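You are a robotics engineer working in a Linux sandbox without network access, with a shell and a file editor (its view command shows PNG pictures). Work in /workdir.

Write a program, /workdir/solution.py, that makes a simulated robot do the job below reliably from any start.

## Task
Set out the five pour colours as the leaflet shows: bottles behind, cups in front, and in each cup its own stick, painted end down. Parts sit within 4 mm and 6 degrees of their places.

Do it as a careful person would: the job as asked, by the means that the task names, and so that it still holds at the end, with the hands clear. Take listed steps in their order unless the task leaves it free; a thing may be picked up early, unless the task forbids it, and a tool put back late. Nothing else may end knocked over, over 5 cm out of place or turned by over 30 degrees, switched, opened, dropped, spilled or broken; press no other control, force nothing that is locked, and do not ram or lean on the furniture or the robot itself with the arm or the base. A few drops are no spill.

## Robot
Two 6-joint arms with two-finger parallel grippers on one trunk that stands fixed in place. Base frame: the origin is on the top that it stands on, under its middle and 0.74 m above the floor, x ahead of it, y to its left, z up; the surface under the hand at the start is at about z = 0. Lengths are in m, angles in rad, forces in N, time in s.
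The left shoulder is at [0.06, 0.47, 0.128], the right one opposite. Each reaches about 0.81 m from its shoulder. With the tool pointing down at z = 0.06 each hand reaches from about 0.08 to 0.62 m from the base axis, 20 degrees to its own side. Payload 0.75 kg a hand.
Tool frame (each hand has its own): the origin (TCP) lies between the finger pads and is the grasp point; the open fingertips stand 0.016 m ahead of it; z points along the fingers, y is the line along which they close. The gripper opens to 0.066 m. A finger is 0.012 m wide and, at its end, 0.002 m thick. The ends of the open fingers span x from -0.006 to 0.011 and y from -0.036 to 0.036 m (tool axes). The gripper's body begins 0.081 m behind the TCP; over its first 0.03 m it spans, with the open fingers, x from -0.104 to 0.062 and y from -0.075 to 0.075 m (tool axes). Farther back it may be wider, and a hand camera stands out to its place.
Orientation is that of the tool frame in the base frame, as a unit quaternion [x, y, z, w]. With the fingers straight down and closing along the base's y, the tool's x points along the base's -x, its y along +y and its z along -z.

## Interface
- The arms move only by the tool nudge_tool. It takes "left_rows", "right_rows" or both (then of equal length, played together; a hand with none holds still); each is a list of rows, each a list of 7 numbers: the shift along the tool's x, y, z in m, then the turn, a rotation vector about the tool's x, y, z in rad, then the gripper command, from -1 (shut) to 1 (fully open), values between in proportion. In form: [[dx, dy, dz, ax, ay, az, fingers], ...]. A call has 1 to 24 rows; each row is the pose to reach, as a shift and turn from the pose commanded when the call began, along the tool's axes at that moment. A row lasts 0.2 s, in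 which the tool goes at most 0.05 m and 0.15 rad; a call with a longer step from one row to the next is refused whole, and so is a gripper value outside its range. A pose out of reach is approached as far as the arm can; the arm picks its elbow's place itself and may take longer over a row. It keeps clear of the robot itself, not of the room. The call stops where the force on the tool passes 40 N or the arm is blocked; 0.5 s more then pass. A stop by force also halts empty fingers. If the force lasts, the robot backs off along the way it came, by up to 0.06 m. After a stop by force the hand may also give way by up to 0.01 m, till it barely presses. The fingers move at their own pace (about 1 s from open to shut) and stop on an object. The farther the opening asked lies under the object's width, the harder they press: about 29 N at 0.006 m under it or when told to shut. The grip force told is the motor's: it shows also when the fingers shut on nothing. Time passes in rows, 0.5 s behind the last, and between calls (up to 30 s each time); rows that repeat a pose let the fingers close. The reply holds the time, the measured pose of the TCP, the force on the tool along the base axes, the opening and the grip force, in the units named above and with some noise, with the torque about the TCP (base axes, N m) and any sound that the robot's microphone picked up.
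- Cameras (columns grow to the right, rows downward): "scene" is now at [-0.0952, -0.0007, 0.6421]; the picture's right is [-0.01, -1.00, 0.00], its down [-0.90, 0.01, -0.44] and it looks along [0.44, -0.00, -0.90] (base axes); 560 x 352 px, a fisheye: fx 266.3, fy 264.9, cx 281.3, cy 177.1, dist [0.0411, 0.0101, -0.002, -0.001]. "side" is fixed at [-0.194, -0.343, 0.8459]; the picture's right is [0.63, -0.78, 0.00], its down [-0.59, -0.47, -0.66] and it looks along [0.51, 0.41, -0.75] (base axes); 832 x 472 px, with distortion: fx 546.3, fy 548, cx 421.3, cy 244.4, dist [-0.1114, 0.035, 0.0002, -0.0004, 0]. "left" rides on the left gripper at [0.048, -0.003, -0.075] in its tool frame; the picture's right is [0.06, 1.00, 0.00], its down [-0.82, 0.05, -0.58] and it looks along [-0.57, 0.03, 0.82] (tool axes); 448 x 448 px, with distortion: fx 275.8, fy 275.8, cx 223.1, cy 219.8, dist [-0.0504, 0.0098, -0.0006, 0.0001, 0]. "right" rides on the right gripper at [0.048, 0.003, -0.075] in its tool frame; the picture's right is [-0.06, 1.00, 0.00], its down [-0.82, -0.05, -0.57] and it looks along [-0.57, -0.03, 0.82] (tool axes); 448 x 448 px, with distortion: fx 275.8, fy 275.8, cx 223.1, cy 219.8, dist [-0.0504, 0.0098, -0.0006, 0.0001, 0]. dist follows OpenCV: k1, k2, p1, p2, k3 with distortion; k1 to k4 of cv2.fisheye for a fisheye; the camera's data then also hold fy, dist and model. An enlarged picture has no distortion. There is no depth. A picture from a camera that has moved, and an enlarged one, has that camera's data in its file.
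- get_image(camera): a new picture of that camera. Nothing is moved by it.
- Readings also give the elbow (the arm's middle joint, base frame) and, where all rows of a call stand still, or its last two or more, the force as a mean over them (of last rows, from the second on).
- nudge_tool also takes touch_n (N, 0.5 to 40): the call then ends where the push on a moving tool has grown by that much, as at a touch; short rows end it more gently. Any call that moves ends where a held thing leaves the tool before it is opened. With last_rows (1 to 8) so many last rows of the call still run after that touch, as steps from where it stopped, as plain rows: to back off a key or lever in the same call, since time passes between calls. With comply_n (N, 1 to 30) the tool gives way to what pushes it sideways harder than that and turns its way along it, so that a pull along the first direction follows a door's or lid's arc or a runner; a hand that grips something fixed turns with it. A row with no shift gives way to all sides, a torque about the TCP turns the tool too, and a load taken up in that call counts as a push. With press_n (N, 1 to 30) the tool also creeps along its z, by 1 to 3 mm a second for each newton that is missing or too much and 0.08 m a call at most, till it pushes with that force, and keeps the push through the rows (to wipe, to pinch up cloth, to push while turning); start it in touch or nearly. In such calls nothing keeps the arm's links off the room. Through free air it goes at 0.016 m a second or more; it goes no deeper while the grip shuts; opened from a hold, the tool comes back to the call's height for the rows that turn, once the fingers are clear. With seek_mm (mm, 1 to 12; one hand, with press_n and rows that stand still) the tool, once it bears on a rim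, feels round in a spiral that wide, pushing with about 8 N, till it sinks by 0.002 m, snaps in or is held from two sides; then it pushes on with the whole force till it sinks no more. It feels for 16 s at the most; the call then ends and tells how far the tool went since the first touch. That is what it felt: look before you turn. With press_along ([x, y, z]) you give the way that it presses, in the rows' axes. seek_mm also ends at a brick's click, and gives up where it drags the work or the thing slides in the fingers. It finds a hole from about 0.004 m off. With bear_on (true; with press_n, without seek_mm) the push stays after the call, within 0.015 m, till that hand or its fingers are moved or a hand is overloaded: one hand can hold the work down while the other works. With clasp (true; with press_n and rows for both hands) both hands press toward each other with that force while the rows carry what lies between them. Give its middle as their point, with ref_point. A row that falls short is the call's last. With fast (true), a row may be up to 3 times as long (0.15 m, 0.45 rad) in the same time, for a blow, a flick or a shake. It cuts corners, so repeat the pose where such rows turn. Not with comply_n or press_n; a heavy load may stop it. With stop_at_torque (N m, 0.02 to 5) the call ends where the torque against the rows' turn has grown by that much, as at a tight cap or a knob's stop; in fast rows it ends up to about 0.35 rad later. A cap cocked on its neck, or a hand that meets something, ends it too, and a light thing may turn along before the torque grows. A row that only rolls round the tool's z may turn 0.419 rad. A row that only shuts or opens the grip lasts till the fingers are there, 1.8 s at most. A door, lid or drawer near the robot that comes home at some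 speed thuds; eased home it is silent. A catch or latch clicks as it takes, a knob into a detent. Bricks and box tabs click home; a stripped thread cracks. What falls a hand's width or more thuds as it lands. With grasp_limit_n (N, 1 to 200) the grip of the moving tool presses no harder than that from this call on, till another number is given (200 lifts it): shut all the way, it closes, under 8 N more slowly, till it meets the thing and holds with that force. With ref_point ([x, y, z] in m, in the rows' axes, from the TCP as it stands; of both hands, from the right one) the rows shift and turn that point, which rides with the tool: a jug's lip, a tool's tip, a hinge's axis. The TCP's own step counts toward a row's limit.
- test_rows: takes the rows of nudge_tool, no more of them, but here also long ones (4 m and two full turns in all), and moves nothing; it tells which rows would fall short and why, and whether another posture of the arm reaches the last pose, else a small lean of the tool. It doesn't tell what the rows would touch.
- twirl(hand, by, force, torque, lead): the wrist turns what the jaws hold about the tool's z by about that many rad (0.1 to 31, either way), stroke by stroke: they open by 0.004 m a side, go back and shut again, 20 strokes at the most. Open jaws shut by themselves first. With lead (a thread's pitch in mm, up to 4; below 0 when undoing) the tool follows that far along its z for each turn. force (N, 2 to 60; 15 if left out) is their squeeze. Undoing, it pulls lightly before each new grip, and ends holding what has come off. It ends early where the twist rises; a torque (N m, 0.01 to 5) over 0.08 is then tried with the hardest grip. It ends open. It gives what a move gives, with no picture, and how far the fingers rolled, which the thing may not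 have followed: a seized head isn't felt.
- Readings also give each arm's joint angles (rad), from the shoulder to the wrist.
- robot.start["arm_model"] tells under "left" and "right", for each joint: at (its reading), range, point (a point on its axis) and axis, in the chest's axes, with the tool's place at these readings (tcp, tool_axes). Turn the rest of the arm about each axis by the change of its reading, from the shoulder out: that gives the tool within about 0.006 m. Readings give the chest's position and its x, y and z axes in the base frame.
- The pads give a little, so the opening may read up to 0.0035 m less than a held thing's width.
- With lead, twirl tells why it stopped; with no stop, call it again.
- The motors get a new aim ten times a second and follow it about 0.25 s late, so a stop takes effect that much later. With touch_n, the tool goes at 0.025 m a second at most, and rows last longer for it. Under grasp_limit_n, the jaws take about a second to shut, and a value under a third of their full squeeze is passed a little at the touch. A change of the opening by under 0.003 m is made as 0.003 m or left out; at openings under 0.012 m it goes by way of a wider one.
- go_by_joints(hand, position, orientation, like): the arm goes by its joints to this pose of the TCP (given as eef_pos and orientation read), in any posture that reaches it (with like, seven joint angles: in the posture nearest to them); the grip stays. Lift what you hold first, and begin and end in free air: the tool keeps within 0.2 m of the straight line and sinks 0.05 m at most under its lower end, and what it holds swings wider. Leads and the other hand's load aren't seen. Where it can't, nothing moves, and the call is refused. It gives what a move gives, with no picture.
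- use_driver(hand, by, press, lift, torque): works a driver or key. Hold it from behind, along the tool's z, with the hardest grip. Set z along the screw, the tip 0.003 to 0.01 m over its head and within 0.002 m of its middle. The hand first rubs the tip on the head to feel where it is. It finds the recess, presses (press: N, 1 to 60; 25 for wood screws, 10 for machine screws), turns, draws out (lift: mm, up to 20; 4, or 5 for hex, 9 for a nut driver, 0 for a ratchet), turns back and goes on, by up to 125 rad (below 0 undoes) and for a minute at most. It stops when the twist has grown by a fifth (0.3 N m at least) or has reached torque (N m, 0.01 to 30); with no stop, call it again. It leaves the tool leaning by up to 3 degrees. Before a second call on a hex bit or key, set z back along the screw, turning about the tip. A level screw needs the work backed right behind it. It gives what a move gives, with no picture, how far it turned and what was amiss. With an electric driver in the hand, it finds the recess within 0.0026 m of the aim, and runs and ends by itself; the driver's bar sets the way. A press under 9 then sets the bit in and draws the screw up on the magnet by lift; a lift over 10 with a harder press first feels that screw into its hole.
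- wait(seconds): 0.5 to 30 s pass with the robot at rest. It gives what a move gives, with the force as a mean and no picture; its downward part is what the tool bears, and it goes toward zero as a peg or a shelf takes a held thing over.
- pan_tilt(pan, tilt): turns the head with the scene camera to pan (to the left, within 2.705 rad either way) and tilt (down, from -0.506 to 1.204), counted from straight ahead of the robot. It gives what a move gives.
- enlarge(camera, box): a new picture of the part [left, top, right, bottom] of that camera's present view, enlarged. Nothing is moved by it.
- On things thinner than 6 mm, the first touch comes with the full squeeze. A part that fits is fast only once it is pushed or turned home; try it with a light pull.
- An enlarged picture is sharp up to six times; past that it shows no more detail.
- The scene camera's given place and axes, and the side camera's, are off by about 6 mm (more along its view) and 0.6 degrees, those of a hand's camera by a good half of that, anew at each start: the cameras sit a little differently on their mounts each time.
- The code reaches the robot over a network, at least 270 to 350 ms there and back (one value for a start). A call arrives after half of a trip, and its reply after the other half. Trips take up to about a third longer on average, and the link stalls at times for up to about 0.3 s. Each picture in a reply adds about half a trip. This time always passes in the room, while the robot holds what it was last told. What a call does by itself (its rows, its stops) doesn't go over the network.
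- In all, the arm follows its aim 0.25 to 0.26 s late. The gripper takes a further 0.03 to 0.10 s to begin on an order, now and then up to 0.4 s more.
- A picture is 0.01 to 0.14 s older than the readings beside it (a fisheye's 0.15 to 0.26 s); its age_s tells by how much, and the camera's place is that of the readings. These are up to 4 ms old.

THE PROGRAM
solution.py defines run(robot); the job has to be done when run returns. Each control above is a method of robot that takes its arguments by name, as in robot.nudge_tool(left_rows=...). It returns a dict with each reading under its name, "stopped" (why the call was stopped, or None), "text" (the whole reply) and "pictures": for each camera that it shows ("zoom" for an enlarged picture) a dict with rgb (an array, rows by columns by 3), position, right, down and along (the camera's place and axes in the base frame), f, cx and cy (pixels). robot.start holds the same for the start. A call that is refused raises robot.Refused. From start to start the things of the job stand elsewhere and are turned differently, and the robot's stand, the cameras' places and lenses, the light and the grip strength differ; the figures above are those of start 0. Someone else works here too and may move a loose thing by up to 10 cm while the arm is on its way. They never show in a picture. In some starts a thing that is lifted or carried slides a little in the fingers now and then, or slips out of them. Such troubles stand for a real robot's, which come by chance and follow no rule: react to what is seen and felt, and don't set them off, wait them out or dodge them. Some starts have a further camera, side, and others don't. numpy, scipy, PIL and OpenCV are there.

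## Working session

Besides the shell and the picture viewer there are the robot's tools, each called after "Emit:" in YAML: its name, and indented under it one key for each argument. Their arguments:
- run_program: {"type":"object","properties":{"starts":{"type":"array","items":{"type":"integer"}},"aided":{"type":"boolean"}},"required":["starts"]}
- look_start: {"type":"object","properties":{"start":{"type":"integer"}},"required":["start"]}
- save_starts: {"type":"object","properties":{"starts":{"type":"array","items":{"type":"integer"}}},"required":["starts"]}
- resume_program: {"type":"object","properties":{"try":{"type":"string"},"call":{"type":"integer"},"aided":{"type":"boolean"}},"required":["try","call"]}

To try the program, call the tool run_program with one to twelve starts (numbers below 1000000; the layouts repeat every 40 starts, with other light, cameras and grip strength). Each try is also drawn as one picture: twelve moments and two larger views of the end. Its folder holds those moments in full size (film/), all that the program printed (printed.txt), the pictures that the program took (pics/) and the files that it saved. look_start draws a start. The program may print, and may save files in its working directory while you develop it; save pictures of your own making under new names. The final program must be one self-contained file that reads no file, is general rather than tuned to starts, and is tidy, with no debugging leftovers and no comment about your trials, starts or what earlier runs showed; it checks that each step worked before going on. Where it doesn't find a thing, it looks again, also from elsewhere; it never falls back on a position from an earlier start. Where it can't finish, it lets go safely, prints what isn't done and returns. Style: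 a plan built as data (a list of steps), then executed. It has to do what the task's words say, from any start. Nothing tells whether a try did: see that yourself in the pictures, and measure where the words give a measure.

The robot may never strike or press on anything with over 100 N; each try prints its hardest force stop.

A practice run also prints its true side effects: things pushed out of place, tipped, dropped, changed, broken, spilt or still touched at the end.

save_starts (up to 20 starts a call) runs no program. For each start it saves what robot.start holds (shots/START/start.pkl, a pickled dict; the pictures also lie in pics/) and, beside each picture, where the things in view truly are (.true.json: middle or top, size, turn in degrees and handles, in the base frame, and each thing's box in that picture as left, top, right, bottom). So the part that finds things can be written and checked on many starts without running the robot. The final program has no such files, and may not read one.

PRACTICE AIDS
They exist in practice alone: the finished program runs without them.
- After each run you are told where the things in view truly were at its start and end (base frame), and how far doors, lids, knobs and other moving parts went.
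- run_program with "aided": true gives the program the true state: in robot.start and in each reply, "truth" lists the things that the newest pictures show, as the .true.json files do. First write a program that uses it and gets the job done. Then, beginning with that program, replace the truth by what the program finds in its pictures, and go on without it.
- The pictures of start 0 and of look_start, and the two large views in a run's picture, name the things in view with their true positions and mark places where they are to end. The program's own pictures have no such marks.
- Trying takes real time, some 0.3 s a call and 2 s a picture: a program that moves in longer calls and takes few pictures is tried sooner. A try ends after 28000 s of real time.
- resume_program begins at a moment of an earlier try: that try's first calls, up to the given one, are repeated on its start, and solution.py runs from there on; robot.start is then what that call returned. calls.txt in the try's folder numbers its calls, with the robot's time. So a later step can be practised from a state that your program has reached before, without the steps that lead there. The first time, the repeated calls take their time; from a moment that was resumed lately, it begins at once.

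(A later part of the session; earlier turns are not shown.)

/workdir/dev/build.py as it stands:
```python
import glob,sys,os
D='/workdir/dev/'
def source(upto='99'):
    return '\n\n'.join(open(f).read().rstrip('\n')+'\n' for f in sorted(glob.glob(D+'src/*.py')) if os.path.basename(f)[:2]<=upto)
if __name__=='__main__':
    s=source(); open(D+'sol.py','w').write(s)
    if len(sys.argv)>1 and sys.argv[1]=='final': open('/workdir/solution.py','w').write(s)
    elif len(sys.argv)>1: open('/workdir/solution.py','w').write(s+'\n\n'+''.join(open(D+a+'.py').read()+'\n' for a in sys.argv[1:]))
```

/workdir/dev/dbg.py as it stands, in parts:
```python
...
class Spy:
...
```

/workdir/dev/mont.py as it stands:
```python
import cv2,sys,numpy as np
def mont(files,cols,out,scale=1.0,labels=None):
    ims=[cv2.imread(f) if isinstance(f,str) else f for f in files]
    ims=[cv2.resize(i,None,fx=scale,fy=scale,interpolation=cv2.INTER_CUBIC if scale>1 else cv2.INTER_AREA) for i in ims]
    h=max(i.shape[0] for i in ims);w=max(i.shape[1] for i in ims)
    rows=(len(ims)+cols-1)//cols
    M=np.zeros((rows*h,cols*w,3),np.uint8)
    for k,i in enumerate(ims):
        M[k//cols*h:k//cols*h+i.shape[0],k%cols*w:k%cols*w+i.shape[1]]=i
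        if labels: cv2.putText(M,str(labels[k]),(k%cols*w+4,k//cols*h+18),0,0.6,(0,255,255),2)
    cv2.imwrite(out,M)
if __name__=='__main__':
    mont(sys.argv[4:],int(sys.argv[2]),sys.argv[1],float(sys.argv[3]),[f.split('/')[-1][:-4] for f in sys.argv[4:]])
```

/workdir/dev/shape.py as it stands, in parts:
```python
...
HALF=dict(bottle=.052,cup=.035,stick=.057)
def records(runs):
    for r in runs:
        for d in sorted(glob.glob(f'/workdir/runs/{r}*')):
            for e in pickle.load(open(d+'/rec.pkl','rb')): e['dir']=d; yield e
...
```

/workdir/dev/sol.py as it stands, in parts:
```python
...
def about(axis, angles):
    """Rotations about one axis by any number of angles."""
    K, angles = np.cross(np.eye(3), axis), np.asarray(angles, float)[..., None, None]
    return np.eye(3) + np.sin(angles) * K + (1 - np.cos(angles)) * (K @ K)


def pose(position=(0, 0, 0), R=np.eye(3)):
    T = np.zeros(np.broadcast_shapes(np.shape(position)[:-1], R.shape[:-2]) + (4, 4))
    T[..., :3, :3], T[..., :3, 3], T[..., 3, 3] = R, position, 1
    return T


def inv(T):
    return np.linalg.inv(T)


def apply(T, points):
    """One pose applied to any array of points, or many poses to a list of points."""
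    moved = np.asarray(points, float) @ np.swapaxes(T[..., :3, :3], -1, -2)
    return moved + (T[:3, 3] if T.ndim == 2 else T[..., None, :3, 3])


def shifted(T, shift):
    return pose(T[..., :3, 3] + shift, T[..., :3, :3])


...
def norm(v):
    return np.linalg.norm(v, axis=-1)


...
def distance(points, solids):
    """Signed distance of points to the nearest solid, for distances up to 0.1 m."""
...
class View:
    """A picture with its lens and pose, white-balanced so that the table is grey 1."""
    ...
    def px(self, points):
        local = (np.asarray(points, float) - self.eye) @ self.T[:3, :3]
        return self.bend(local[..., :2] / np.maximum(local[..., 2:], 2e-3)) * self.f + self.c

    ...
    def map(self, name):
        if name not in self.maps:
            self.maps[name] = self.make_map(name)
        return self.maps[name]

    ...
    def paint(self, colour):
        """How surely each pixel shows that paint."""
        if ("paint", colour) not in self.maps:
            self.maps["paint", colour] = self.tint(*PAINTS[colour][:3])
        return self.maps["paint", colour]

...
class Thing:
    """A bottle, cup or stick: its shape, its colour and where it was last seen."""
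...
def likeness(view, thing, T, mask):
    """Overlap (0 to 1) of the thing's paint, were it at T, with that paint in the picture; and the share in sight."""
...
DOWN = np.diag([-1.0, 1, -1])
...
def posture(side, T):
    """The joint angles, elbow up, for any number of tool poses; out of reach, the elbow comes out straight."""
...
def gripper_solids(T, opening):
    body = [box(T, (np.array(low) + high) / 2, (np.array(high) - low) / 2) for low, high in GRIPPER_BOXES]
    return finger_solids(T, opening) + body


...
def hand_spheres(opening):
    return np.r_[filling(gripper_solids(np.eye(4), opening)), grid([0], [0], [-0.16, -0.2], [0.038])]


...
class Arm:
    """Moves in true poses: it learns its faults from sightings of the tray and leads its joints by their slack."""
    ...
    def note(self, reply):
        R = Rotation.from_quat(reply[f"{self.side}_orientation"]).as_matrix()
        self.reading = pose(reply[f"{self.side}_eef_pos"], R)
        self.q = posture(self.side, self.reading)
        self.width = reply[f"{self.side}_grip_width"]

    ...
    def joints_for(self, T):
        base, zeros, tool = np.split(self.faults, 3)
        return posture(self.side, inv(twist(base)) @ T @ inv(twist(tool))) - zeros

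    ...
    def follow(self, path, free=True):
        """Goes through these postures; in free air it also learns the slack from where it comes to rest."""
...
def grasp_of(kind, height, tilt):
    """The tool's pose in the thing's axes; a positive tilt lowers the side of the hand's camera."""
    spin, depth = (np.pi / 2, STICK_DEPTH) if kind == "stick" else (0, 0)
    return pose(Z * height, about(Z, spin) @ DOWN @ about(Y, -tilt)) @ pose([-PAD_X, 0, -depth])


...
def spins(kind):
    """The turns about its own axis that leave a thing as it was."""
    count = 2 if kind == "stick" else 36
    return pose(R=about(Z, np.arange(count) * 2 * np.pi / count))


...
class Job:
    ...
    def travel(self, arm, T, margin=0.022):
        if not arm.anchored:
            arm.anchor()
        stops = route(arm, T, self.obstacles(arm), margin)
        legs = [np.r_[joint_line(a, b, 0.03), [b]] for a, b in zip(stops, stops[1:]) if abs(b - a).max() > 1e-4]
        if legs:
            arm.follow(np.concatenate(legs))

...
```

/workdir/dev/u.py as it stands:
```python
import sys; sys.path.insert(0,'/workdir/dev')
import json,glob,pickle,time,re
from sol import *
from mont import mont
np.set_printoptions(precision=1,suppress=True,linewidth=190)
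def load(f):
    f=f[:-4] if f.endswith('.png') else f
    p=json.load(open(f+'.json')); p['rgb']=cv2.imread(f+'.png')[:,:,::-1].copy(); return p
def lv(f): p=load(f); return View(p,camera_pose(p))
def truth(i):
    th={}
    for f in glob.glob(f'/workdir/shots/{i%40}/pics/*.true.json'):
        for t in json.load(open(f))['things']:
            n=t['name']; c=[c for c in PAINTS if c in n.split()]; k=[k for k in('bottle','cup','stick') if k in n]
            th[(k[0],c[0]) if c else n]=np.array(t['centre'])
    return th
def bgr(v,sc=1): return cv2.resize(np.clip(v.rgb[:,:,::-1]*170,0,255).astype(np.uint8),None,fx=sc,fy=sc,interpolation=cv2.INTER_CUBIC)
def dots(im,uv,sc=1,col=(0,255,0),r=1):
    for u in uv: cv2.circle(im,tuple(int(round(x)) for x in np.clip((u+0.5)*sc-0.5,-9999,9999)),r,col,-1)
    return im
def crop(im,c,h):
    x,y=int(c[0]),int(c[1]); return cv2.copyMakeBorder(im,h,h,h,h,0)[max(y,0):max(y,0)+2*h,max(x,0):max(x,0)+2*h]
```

```bash
cd /workdir/dev; cat > fol.py <<'E'
from u import *
for s in (2,9):
    D=pickle.load(open(f'/workdir/runs/012_start{s}/follow.pkl','rb'))
    print('start',s)
    for d in D[14:36]+D[64:72] if s==9 else D[14:22]:
        p=np.vstack([d['q0'],d['path']]); way=np.sign(p[-1]-p[-2]).astype(int)
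        print(d['side'][0],d['tag'][:4],''.join('-0+'[w+1] for w in way),'aim-q',np.round((d['aim']-d['q'])*1e3).astype(int),'aim',np.round(d['aim']*1e3,1),'q',np.round(d['q']*1e3,1))
E
python3 fol.py
```

```text
start 2
l trav 000000 aim-q [  0 -11  -8   1  -9  -2] aim [-1129.4   723.1   573.7     1.9  1327.4    -0.5] q [-1129.5   734.    581.6     1.   1336.6     1.9]
l sett +-++-- aim-q [  5 -42   5  -2 -12   0] aim [-1125.6   681.3   659.3     2.2  1258.4    -2.4] q [-1130.5   723.6   654.8     4.6  1270.1    -2.8]
l sett +-++-- aim-q [  5 -42   1  -4  -7   0] aim [-1123.6   675.    668.5    -2.3  1255.8     0.4] q [-1128.9   717.2   667.7     1.6  1262.8     0.7]
l sett +-++-- aim-q [  2 -36  -7   1  -6  -2] aim [-1123.1   675.    664.8    -4.   1260.5    -0.3] q [-1125.    711.3   671.4    -5.2  1266.3     2.1]
l down --++-- aim-q [ -4 -39  -6   6  -2  -3] aim [-1128.4   667.3   691.7     1.2  1235.2    -2.4] q [-1124.8   706.5   698.1    -5.1  1237.2     0.7]
l down --++-- aim-q [ -2 -39  -4   1  -5  -2] aim [-1128.4   659.3   733.1     1.2  1201.8    -2.4] q [-1126.2   698.4   736.8    -0.1  1206.7     0. ]
l down --++-- aim-q [ -2 -39  -2   1  -7  -3] aim [-1128.4   649.2   804.9     1.2  1140.2    -2.4] q [-1126.1   688.1   806.5    -0.2  1147.2     0.1]
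l trav 000000 aim-q [ -2 -33 -23   1   6   0] aim [-1203.6   604.9   671.2     1.2  1622.5    -2.4] q [-1202.    637.4   693.8    -0.   1616.     -2.6]
start 9
l trav 000000 aim-q [ -3   5 -38   2   6  -1] aim [-1132.8   729.1   559.7    -1.   1321.4    -2.5] q [-1130.    724.4   597.2    -2.9  1315.3    -1. ]
l sett +-++-- aim-q [  2 -45   6  -4 -11  -1] aim [-1128.2   677.3   664.1     2.2  1273.7    -1.9] q [-1130.3   722.3   657.9     6.2  1284.6    -1.4]
l sett +-++-- aim-q [  2 -39  -3  -1  -5  -3] aim [-1126.3   675.    670.2    -4.   1256.7    -0.5] q [-1127.9   714.4   673.4    -2.8  1262.2     2. ]
l sett +-++-- aim-q [  2 -36  -9   4   3  -2] aim [-1126.9   675.    660.8    -1.3  1262.1    -2.5] q [-1129.1   710.9   670.2    -5.3  1259.5    -0.9]
l down +-++-+ aim-q [  2 -41  -5   0  -1   2] aim [-1126.2   667.3   688.9     4.1  1243.6    -1.5] q [-1128.4   708.    693.5     3.6  1244.5    -3.6]
l down --+--+ aim-q [  3 -40  -3  -5  -4   6] aim [-1126.2   659.3   730.3     1.9  1210.2    -1.5] q [-1129.    698.9   733.7     6.5  1214.5    -7.5]
l down +-+--+ aim-q [  2 -43   9   3 -12   0] aim [-1126.3   649.2   802.      1.9  1148.5    -1.5] q [-1128.3   692.3   793.     -1.5  1160.5    -1.2]
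l trav 000000 aim-q [ -5 -36 -20   2  10  -3] aim [-1206.4   604.9   647.2     4.1  1633.6    -1.5] q [-1201.    641.2   666.9     2.5  1624.      1.1]
l sett +-++-- aim-q [  3 -41  16   4 -15  -3] aim [-1201.4   587.3   742.      1.5  1570.5    -1.6] q [-1204.1   627.8   726.5    -2.9  1586.      1.7]
l sett +-++-- aim-q [  2 -40  -1   2  -2  -2] aim [-1200.9   587.3   761.4     4.4  1552.5    -3.4] q [-1202.6   627.1   762.2     2.3  1554.4    -1.8]
l sett +-++-- aim-q [  1 -32  -8   2  -6  -3] aim [-1202.    587.3   750.5     2.2  1566.     -1.5] q [-1203.1   619.7   758.2     0.2  1572.      1.9]
l down --+--- aim-q [ -5 -22 -31   3  12  -4] aim [-1209.    583.2   775.7     2.2  1536.6    -3.4] q [-1204.2   605.6   806.9    -0.5  1524.7     0.8]
l down ++++-- aim-q [  0   0 -16   2   6  -3] aim [-1202.5   613.2   815.1     2.   1504.3    -3.4] q [-1202.2   613.3   831.1     0.4  1498.3     0. ]
l down --+--- aim-q [ -3 -41   6   3 -10  -1] aim [-1209.    566.8   884.9     2.   1443.8    -3.4] q [-1205.7   607.8   879.4    -0.7  1454.3    -2.4]
l trav 000000 aim-q [ -8 -44  16   2  -3  -5] aim [-1428.3   389.5  1026.      1.8  1695.6    -2.9] q [-1420.5   433.4  1009.6     0.   1698.6     1.7]
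l sett +-++-- aim-q [  0 -30  -6   4   2  -5] aim [-1421.8   382.   1091.6     1.8  1637.     -3.4] q [-1421.6   412.2  1097.2    -2.6  1635.2     1.8]
l sett +-++-- aim-q [ -2 -37   6   7  -8  -6] aim [-1423.2   386.9  1075.9     4.4  1644.8    -5.2] q [-1421.1   424.4  1070.3    -2.4  1652.8     1. ]
l sett +-++-- aim-q [  0 -30  -8   7   1  -6] aim [-1425.1   382.   1087.2     6.8  1635.     -6.2] q [-1425.    412.5  1095.1     0.   1634.      0.1]
l down +++--- aim-q [ 2 -9 -2  0 -2  1] aim [-1423.    420.2  1096.2     6.8  1623.     -6.2] q [-1425.2   428.8  1098.3     6.4  1625.4    -7. ]
l down +-+--+ aim-q [  2 -33  -3   0  -5   2] aim [-1423.    383.8  1124.8     1.9  1595.6    -4.6] q [-1425.1   416.4  1128.3     1.7  1601.     -7.1]
l down +-+--+ aim-q [  1 -29  -4   2  -4   0] aim [-1423.    384.1  1177.9     2.2  1542.4    -4.6] q [-1424.2   413.5  1181.5     0.   1546.5    -4.7]
l trav 000000 aim-q [  1  -5 -40   0  20   1] aim [-605.6  422.6 1019.9    2.2 1680.8   -4.9] q [-607.   427.8 1060.1    2.  1660.6   -5.7]
r trav 000000 aim-q [  3 -12  -7  -3  -6   1] aim [1130.7  724.4  571.4    0.3 1319.9   -5.3] q [1127.5  736.8  578.     3.  1326.    -6.1]
r sett +-+--+ aim-q [ -1 -40   4   3  -9   0] aim [1131.7  679.3  667.3   -2.7 1261.5    5.9] q [1132.2  718.9  663.8   -5.2 1270.5    5.7]
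r sett +-+--+ aim-q [  2 -40  -3   0  -2   1] aim [1127.9  675.   667.5    2.5 1258.5    0.2] q [1125.8  714.7  670.4    2.7 1260.6   -1.2]
r sett +-+--+ aim-q [  3 -39  15  -5 -13   0] aim [1130.6  675.   661.1   -0.1 1265.5    1.5] q [1127.5  714.   646.2    4.6 1278.5    1.2]
r down +-+--- aim-q [  3 -39 -10  -2   6   1] aim [1131.2  667.3  708.3   -4.7 1227.9    0.8] q [1127.8  706.1  718.1   -2.6 1221.6    0.1]
r down +-++-- aim-q [  1 -41   0   2  -5  -3] aim [1131.5  659.3  749.7    2.5 1194.5    0.8] q [1130.5  700.4  749.9    0.8 1199.8    3.6]
r down --+--- aim-q [ -2 -41   1  -6  -6   0] aim [1125.9  649.2  821.4   -4.4 1132.8    0.8] q [1128.2  690.4  820.5    2.  1139.2    1. ]
r trav 000000 aim-q [ -2 -52  13   0 -13  -2] aim [1206.7  604.9  672.7   -4.7 1624.9    0.8] q [1208.7  657.4  660.    -5.  1637.6    2.9]
```

```bash
cd /workdir/dev; cat > exp1.py <<'E'
def run(robot):
    import pickle
    robot=Spy(robot); job=Job(robot); D=[]
    _fo=Arm.follow
    def follow(s,path,free=True):
        q0,sl=s.q,s.slack.copy(); _fo(s,path,free)
        D.append(dict(side=s.side,q0=q0,path=np.array(path),slack=sl,aim=posture(s.side,s.command),q=s.q,clock=DEV['clock'],tag=DEV.get('tag'),reply={k:v for k,v in DEV['reply'].items() if k.startswith(s.side)}))
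    Arm.follow=follow
    for arm in job.arms[:1]:
        sg=1 if arm.side=='left' else -1
        for (x,y,t) in [(0.33,0.3,0),(0.33,0.1,0.0),(0.33,-0.1,0.5),(0.13,0,0),(0.25,0.5,0)]:
            y*=sg; yaw=np.arctan2(y-.47*sg,x-.06)
            T=pose([x,y,0.2],about(Z,yaw)@about(Y,-t)@DOWN); foot=np.array([0,0,0.07]); DEV['tag']='travel'
            job.travel(arm,shifted(T,0.012*Z)); DEV['tag']='settle'
            for k in range(6):
                goal=arm.joints_for(T); run=arm.joints_for(shifted(T,-0.008*Z))-goal; back=goal-np.copysign(np.maximum(abs(run),0.004),run)
                arm.follow([back,back,*np.linspace(back,goal,4)[1:]],free=k==0)
            for k in range(3):
                DEV['tag']='wait'; q0=arm.q; arm.note(robot.wait(seconds=0.5 if k<2 else 4))
                D.append(dict(D[-1],q=arm.q,tag='wait',reply={k:v for k,v in DEV['reply'].items() if k.startswith(arm.side)}))
    pickle.dump(D,open('follow.pkl','wb'))
E
python3 build.py dbg exp1
cat > fol.py <<'E'
from u import *
D=pickle.load(open(glob.glob('/workdir/runs/013*/follow.pkl')[0],'rb'))
print(D[0]['reply'])
for d in D:
    p=np.vstack([d['q0'],d['path']]); way=np.sign(p[-1]-p[-2]).astype(int); j=np.delete(d['reply']['left_joint angles'],2)
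    print(d['tag'][:4],''.join('-0+'[w+1] for w in way),'aim-q',np.round((d['aim']-d['q'])*1e3).astype(int),'aim-j',np.round((d['aim']-j)*1e3).astype(int),'pos',np.array(d['reply']['left_eef_pos'])*1e3,d['reply']['left_orientation'])
E
```

```text
(no output)
```

Emit:
run_program:
  starts: [9]
  aided: true

```text
start 9: the program ran to its end; ended at 132 s after 55 calls; force stops 0; side effects: none; picture: runs/013_start9/film.png
truly, at the start (base frame, m): sealed copper bottle middle [0.237, -0.332, 0.052], turned 143.0 degrees; copper class cup middle [0.436, 0.351, 0.035], turned -89.0 degrees; copper tipped stick middle [0.455, -0.183, 0.063], turned -90.0 degrees; sealed teal bottle middle [0.527, -0.285, 0.052], turned 113.0 degrees; teal class cup middle [0.485, 0.44, 0.035], turned -53.0 degrees; teal tipped stick middle [0.455, -0.063, 0.063], turned -90.0 degrees; sealed violet bottle middle [0.397, -0.216, 0.052], turned -88.0 degrees; violet class cup middle [0.501, 0.214, 0.035], turned 86.0 degrees; violet tipped stick middle [0.455, -0.223, 0.063], turned -90.0 degrees; sealed berry bottle middle [0.282, -0.203, 0.052], turned -56.0 degrees; berry class cup middle [0.358, 0.326, 0.035], turned 104.0 degrees; berry tipped stick middle [0.455, -0.098, 0.063], turned -90.0 degrees; sealed gold bottle middle [0.336, -0.358, 0.052], turned -43.0 degrees; gold class cup middle [0.193, 0.343, 0.035], turned -160.0 degrees; gold tipped stick middle [0.455, -0.143, 0.063], turned -90.0 degrees; kitchen roll middle [0.72, 0.6, 0.115], turned -70.0 degrees
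truly, at the end (base frame, m): sealed copper bottle middle [0.237, -0.332, 0.052], turned 143.0 degrees; copper class cup middle [0.436, 0.351, 0.035], turned -89.0 degrees; copper tipped stick middle [0.455, -0.183, 0.063], turned -90.0 degrees; sealed teal bottle middle [0.527, -0.285, 0.052], turned 113.0 degrees; teal class cup middle [0.485, 0.44, 0.035], turned -53.0 degrees; teal tipped stick middle [0.455, -0.063, 0.063], turned -90.0 degrees; sealed violet bottle middle [0.397, -0.216, 0.052], turned -88.0 degrees; violet class cup middle [0.501, 0.214, 0.035], turned 86.0 degrees; violet tipped stick middle [0.455, -0.223, 0.063], turned -90.0 degrees; sealed berry bottle middle [0.282, -0.203, 0.052], turned -56.0 degrees; berry class cup middle [0.358, 0.326, 0.035], turned 104.0 degrees; berry tipped stick middle [0.455, -0.098, 0.063], turned -90.0 degrees; sealed gold bottle middle [0.336, -0.358, 0.052], turned -43.0 degrees; gold class cup middle [0.193, 0.343, 0.035], turned -160.0 degrees; gold tipped stick middle [0.455, -0.143, 0.063], turned -90.0 degrees
```

```bash
cd /workdir/dev; python3 fol.py
```

```text
{'left_eef_pos': [0.3275, 0.3008, 0.2133], 'left_orientation': [0.276, 0.961, -0.001, -0.001], 'left_ft_force': [2.2, 0.2, -1.6], 'left_mean force': [3.57, -1.91, 0.57], 'left_wrist_torque': [-0.13, -0.15, 0.0], 'left_grip_width': 0.066, 'left_grip_force': 0.0, 'left_joint angles': [0.562, -0.138, 0.0, 1.777, 0.003, 1.504, 0.0], 'left_elbow': [0.0751, 0.461, 0.4329], "left joints allow a turn about the tool's z of": [2.967, -2.967]}
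trav 000000 aim-q [ -2 -13  -8   0  -1   0] aim-j [-1126   -14    -8    -6    -1    -3] pos [327.5 300.8 213.3] [0.276, 0.961, -0.001, -0.001]
sett ++++-+ aim-q [ 2 -2 -1  4 -6  5] aim-j [-1119    -4    -1     1    -7     5] pos [330.6 299.5 202.5] [0.276, 0.961, -0.001, 0.002]
sett ++++-+ aim-q [ 1 -2  0  5 -3  0] aim-j [-1120    -2    -1     2    -2    10] pos [330.6 299.7 200. ] [0.279, 0.96, -0.001, 0.001]
sett ++++-+ aim-q [ 3 -3 -3  1 -2  2] aim-j [-1122    -3    -3     6    -2     8] pos [330.6 300.  199.1] [0.279, 0.96, 0.001, 0.001]
sett ++++-+ aim-q [ 3 -4  2  3 -3  3] aim-j [-1124    -5     3     4    -3     8] pos [331.1 299.2 200.2] [0.279, 0.96, 0.0, 0.002]
sett ++++-+ aim-q [ 2 -5 -1  1 -1  1] aim-j [-1120    -5    -1     6    -2    10] pos [331.3 300.  198.8] [0.279, 0.96, 0.001, 0.001]
sett ++++-+ aim-q [ 2 -5 -1  3 -1  1] aim-j [-1122    -5    -1     4    -2    10] pos [331.1 299.6 199. ] [0.279, 0.96, 0.0, 0.001]
wait ++++-+ aim-q [ 2 -5 -2  3  0  1] aim-j [-1120    -5    -1     4    -2    10] pos [331.1 299.7 198.8] [0.279, 0.96, 0.0, 0.001]
wait ++++-+ aim-q [ 1 -6 -1  4 -1  1] aim-j [-1120    -5    -1     4     0    10] pos [331.1 299.7 198.6] [0.279, 0.96, 0.0, 0.0]
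wait ++++-+ aim-q [ 1 -5 -4  4  1  0] aim-j [-1120    -5    -3     4     0    10] pos [330.9 299.9 197.9] [0.279, 0.96, 0.0, 0.0]
trav 000000 aim-q [ -5  -6 -18   3   5   0] aim-j [-1881    -8   -17     6     3     0] pos [332.1  99.5 209.9] [0.452, 0.892, 0.0, 0.001]
sett +-++-- aim-q [  2 -21  -1   6  -6  -7] aim-j [-1879   -22     0     2    -8     7] pos [330.2  99.4 196.2] [0.456, 0.89, 0.001, -0.004]
sett +-++-- aim-q [  2 -30   8   4 -11  -3] aim-j [-1879   -30     7     8   -10    -9] pos [330.9  99.2 198.7] [0.451, 0.892, 0.002, -0.002]
sett +-++-- aim-q [  2 -28   3   3  -6  -4] aim-j [-1879   -30     4     9    -7    -9] pos [330.9  99.3 197.9] [0.452, 0.892, 0.002, -0.001]
sett +-++-- aim-q [  1 -27  -9   5   1  -5] aim-j [-1877   -27   -10     6     2    -9] pos [330.5 100.2 195. ] [0.452, 0.892, 0.002, -0.003]
sett +-++-- aim-q [  2 -25  -6   5   0  -4] aim-j [-1879   -27    -5     6     0   -10] pos [330.3  99.6 196.9] [0.452, 0.892, 0.001, -0.001]
sett +-++-- aim-q [ -2 -23   0   2  -2  -4] aim-j [-1875   -25     2     9    -5   -10] pos [332.5 100.6 199.4] [0.45, 0.893, 0.001, 0.002]
wait +-++-- aim-q [ -2 -23   0   2  -2  -4] aim-j [-1875   -25     2     9    -5   -10] pos [332.5 100.6 199.5] [0.45, 0.893, 0.001, 0.002]
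wait +-++-- aim-q [ -2 -23  -1   2  -2  -4] aim-j [-1875   -25     2     9    -3   -10] pos [332.4 100.7 199.5] [0.45, 0.893, 0.001, 0.002]
wait +-++-- aim-q [ -2 -22  -1   2  -2  -4] aim-j [-1875   -23     0     9    -3   -10] pos [332.4 100.8 199.6] [0.45, 0.893, 0.001, 0.002]
trav 000000 aim-q [ -3   6 -40   0   8  -2] aim-j [-2262     6   -40    -2     7    12] pos [328.8 -99.7 212.6] [0.521, 0.816, -0.133, 0.211]
sett +-++-- aim-q [  1 -37 -10   4   2  -3] aim-j [-2253   -39    -5     8    -2    -9] pos [330.5 -98.5 186.4] [0.518, 0.823, -0.124, 0.197]
sett +-++-- aim-q [ -1 -31 -22   7   9  -5] aim-j [-2255   -32   -20     2     6    -1] pos [330.2 -99.3 198.6] [0.518, 0.819, -0.133, 0.208]
sett +-++-- aim-q [  1 -40  -1   3  -5  -4] aim-j [-2257   -42     5     6    -9    -1] pos [ 330.  -100.1  199.7] [0.519, 0.819, -0.131, 0.208]
sett +-++-- aim-q [ -1 -43   5   6 -11  -6] aim-j [-2255   -44     5     2   -11    -1] pos [330.5 -99.7 199.3] [0.519, 0.819, -0.131, 0.206]
sett +-++-- aim-q [  2 -29 -18   2   1  -3] aim-j [-2259   -30   -14     7    -2    -5] pos [328.6 -98.9 200.5] [0.519, 0.819, -0.131, 0.208]
sett +-++-- aim-q [  7 -42   5   0 -10   2] aim-j [-2262   -41     3     7    -8    -6] pos [ 327.4 -101.4  200.5] [0.519, 0.819, -0.131, 0.208]
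wait +-++-- aim-q [  6 -41   6   0 -10   1] aim-j [-2262   -41     3     7    -8    -6] pos [ 327.4 -101.3  200.8] [0.519, 0.819, -0.131, 0.208]
wait +-++-- aim-q [  6 -38   0   2  -5  -1] aim-j [-2262   -39     1     7    -8    -6] pos [ 327.7 -101.3  201.1] [0.519, 0.818, -0.132, 0.209]
wait +-++-- aim-q [  6 -38   4  -2  -8   3] aim-j [-2261   -37     1     9    -6    -6] pos [ 327.8 -101.   202.3] [0.518, 0.819, -0.131, 0.21]
trav 000000 aim-q [  0 -37   2   2  -1   1] aim-j [-2852   -37     3    -2    -2    -4] pos [128.4  -1.1 214.7] [0.653, 0.757, -0.002, 0.001]
sett +-++-- aim-q [  3 -34   3   6  -5  -2] aim-j [-2846   -35     3     1    -6    -3] pos [128.4   1.2 200.7] [0.653, 0.757, 0.001, -0.003]
sett +-++-- aim-q [  0 -38  10   6 -14  -3] aim-j [-2841   -38     9     6   -14     0] pos [131.1   0.3 200.2] [0.653, 0.758, 0.002, -0.002]
sett +-++-- aim-q [  2 -23 -13   4   2   0] aim-j [-2842   -24   -14     8     2    -2] pos [130.4   2.1 200.5] [0.652, 0.758, 0.0, 0.002]
sett +-++-- aim-q [  1 -36   9   5 -12   2] aim-j [-2842   -36     9     8   -12    -4] pos [130.9   0.1 201.2] [0.651, 0.759, 0.001, 0.0]
sett +-++-- aim-q [  0 -32   2   6  -7  -3] aim-j [-2841   -32     2     6    -9     1] pos [131.    0.6 200.6] [0.653, 0.758, 0.0, 0.0]
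sett +-++-- aim-q [  1 -36   7   6 -11  -3] aim-j [-2841   -38     9     6   -14     0] pos [130.9   0.3 200.5] [0.653, 0.758, 0.001, -0.001]
wait +-++-- aim-q [  1 -36   8   6 -11  -3] aim-j [-2841   -38     9     6   -14     0] pos [131.    0.3 200.6] [0.653, 0.758, 0.001, -0.001]
wait +-++-- aim-q [  0 -36   8   6 -12  -3] aim-j [-2841   -36     9     6   -14     0] pos [131.1   0.4 200.7] [0.653, 0.758, 0.001, -0.001]
wait +-++-- aim-q [  0 -36   9   6 -13  -2] aim-j [-2841   -34     7     6   -12     0] pos [131.3   0.5 201.2] [0.652, 0.758, 0.001, -0.001]
trav 000000 aim-q [-2 -8 -1  0 -3 -4] aim-j [323  -9  -1   9  -5   3] pos [247.1 501.6 215.9] [-0.079, 0.997, 0.004, 0.012]
sett ++++-+ aim-q [-4 -1 -3  6  0 -8] aim-j [316  -1  -3   6  -1  11] pos [250.6 500.6 198. ] [-0.075, 0.997, 0.0, -0.003]
sett ++++-+ aim-q [ 3 -4  2  2 -4 -1] aim-j [303  -4   2   9  -5 -15] pos [250.5 499.6 200.9] [-0.078, 0.997, 0.002, -0.001]
sett ++++-+ aim-q [-2 -2 -1  4 -6 -5] aim-j [308  -3   0   8  -5 -10] pos [249.3 500.1 200.5] [-0.079, 0.997, 0.001, -0.002]
sett ++++-+ aim-q [-4 -1 -1  4 -6 -6] aim-j [308  -3  -2   9  -5 -10] pos [249.2 500.3 200.5] [-0.079, 0.997, 0.001, -0.002]
sett ++++-+ aim-q [ 1 -4  0  2 -4  1] aim-j [307  -4   0   9  -3 -15] pos [250.  500.  200.3] [-0.08, 0.997, 0.002, -0.002]
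sett ++++-+ aim-q [-7  1 -6  4 -2 -9] aim-j [314   1  -5   8  -2  -6] pos [248.7 500.9 199.7] [-0.079, 0.997, 0.001, -0.001]
wait ++++-+ aim-q [-7  2 -7  4 -2 -9] aim-j [314   1  -7   8  -2  -6] pos [248.6 500.9 199.5] [-0.079, 0.997, 0.001, -0.001]
wait ++++-+ aim-q [-7  2 -7  4 -1 -9] aim-j [314   1  -7   8  -2  -6] pos [248.6 500.9 199.4] [-0.079, 0.997, 0.001, -0.001]
wait ++++-+ aim-q [ -8   1  -9   3  -1 -10] aim-j [314   1  -9   8   0  -6] pos [248.3 501.  198.8] [-0.079, 0.997, 0.001, -0.002]
```

```bash
cd /workdir/dev; cat > t1.py <<'E'
from shape import *
ims=[]
for e in records(['011']):
    if e['kind']=='look' and not e['load'] and e['picture']['call']>60:
        v=View(e['picture'],e['T'],e['white'])
        for k,t in e['truth'].items():
            if k[0]!='stick' and len(k)==2 and t['call']==e['picture']['call'] and t['tilt']==0:
                T=pose(apply(e['C'],t['centre'])-Z*HALF[k[0]])
                if norm((T[:3,3]-e['tool'][:3,3])[:2])<0.06 and norm(T[:3,3]+Z*.06-apply(e['tool'],Z*.055))<0.025:
                    o=likeness(v,Thing(*k),T,1-v.map('robot'))[0]
                    ims.append((o,k,e['dir'][-7:],e['picture']['call'],v,T))
ims.sort(key=lambda x:x[0]); print(len(ims)); print([(round(x[0],2),x[1][0][0]+x[1][1]) for x in ims[:24]])
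out=[]
for o,k,d,c,v,T in ims[:6]:
    uv=v.px(apply(T,Z*.05)); out+=[crop(bgr(v),uv,110),crop(np.dstack([(v.paint(k[1])*255).astype(np.uint8)]*3),uv,110)]
    h=v.map('hsv')[int(uv[1]),int(uv[0])]; print(k,np.round(h,2).tolist())
mont(out,6,'/tmp/m.png')
for gt in (58,66,74):
  for gh in (0.058,0.052):
    row=[]
    for th in (0.103,0.108):
      for tt in (0,15,-15,30,-30):
        hold=inv(grasp_of('stick',gh,np.radians(gt))); sp=hand_spheres(0.026)
        row.append(max((distance(apply(g,sp[:,:3]),gripper_solids(inv(hold),0.03))-sp[:,3]).min() for g in spins('stick')@grasp_of('stick',th,np.radians(tt))))
    print(gt,gh,np.array(row)*1e3)
E
python3 t1.py
```

```text
91
[(np.float64(0.22), 'cgold'), (np.float64(0.22), 'cgold'), (np.float64(0.23), 'cgold'), (np.float64(0.23), 'cgold'), (np.float64(0.32), 'cgold'), (np.float64(0.38), 'bgold'), (np.float64(0.41), 'cgold'), (np.float64(0.41), 'bgold'), (np.float64(0.41), 'cgold'), (np.float64(0.41), 'bcopper'), (np.float64(0.42), 'bgold'), (np.float64(0.43), 'bcopper'), (np.float64(0.44), 'bcopper'), (np.float64(0.44), 'bcopper'), (np.float64(0.45), 'bgold'), (np.float64(0.45), 'bcopper'), (np.float64(0.46), 'cgold'), (np.float64(0.46), 'bcopper'), (np.float64(0.47), 'bcopper'), (np.float64(0.47), 'cgold'), (np.float64(0.48), 'bcopper'), (np.float64(0.5), 'bcopper'), (np.float64(0.51), 'bberry'), (np.float64(0.51), 'bcopper')]
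('cup', 'gold') [27.030000686645508, 1.0, 0.36000001430511475]
('cup', 'gold') [27.56999969482422, 0.9900000095367432, 0.3799999952316284]
('cup', 'gold') [28.829999923706055, 1.0, 0.3799999952316284]
('cup', 'gold') [28.139999389648438, 0.9700000286102295, 0.38999998569488525]
('cup', 'gold') [22.25, 0.949999988079071, 0.25]
('bottle', 'gold') [89.06999969482422, 0.05000000074505806, 0.7900000214576721]
58 0.058 [-30.4 -15.6 -15.6   7.4   5.5 -26.2 -11.3 -17.7  11.6   5. ]
58 0.052 [-25.4 -10.5 -18.2  12.2   5.  -21.1  -6.2 -14.   13.5   6.1]
66 0.058 [-18.    0.    0.6  11.   11.  -15.9   4.6  -0.   15.5  15.5]
66 0.052 [-15.    5.5   0.1  16.3  16.3 -12.9  10.1   1.8  20.4  20.4]
74 0.058 [-3.  14.7 14.7 15.1 15.1 -4.1 18.5 18.5 19.3 19.3]
74 0.052 [-4.  19.3 19.3 20.2 20.2 -2.4 23.7 22.4 24.5 24.5]
```

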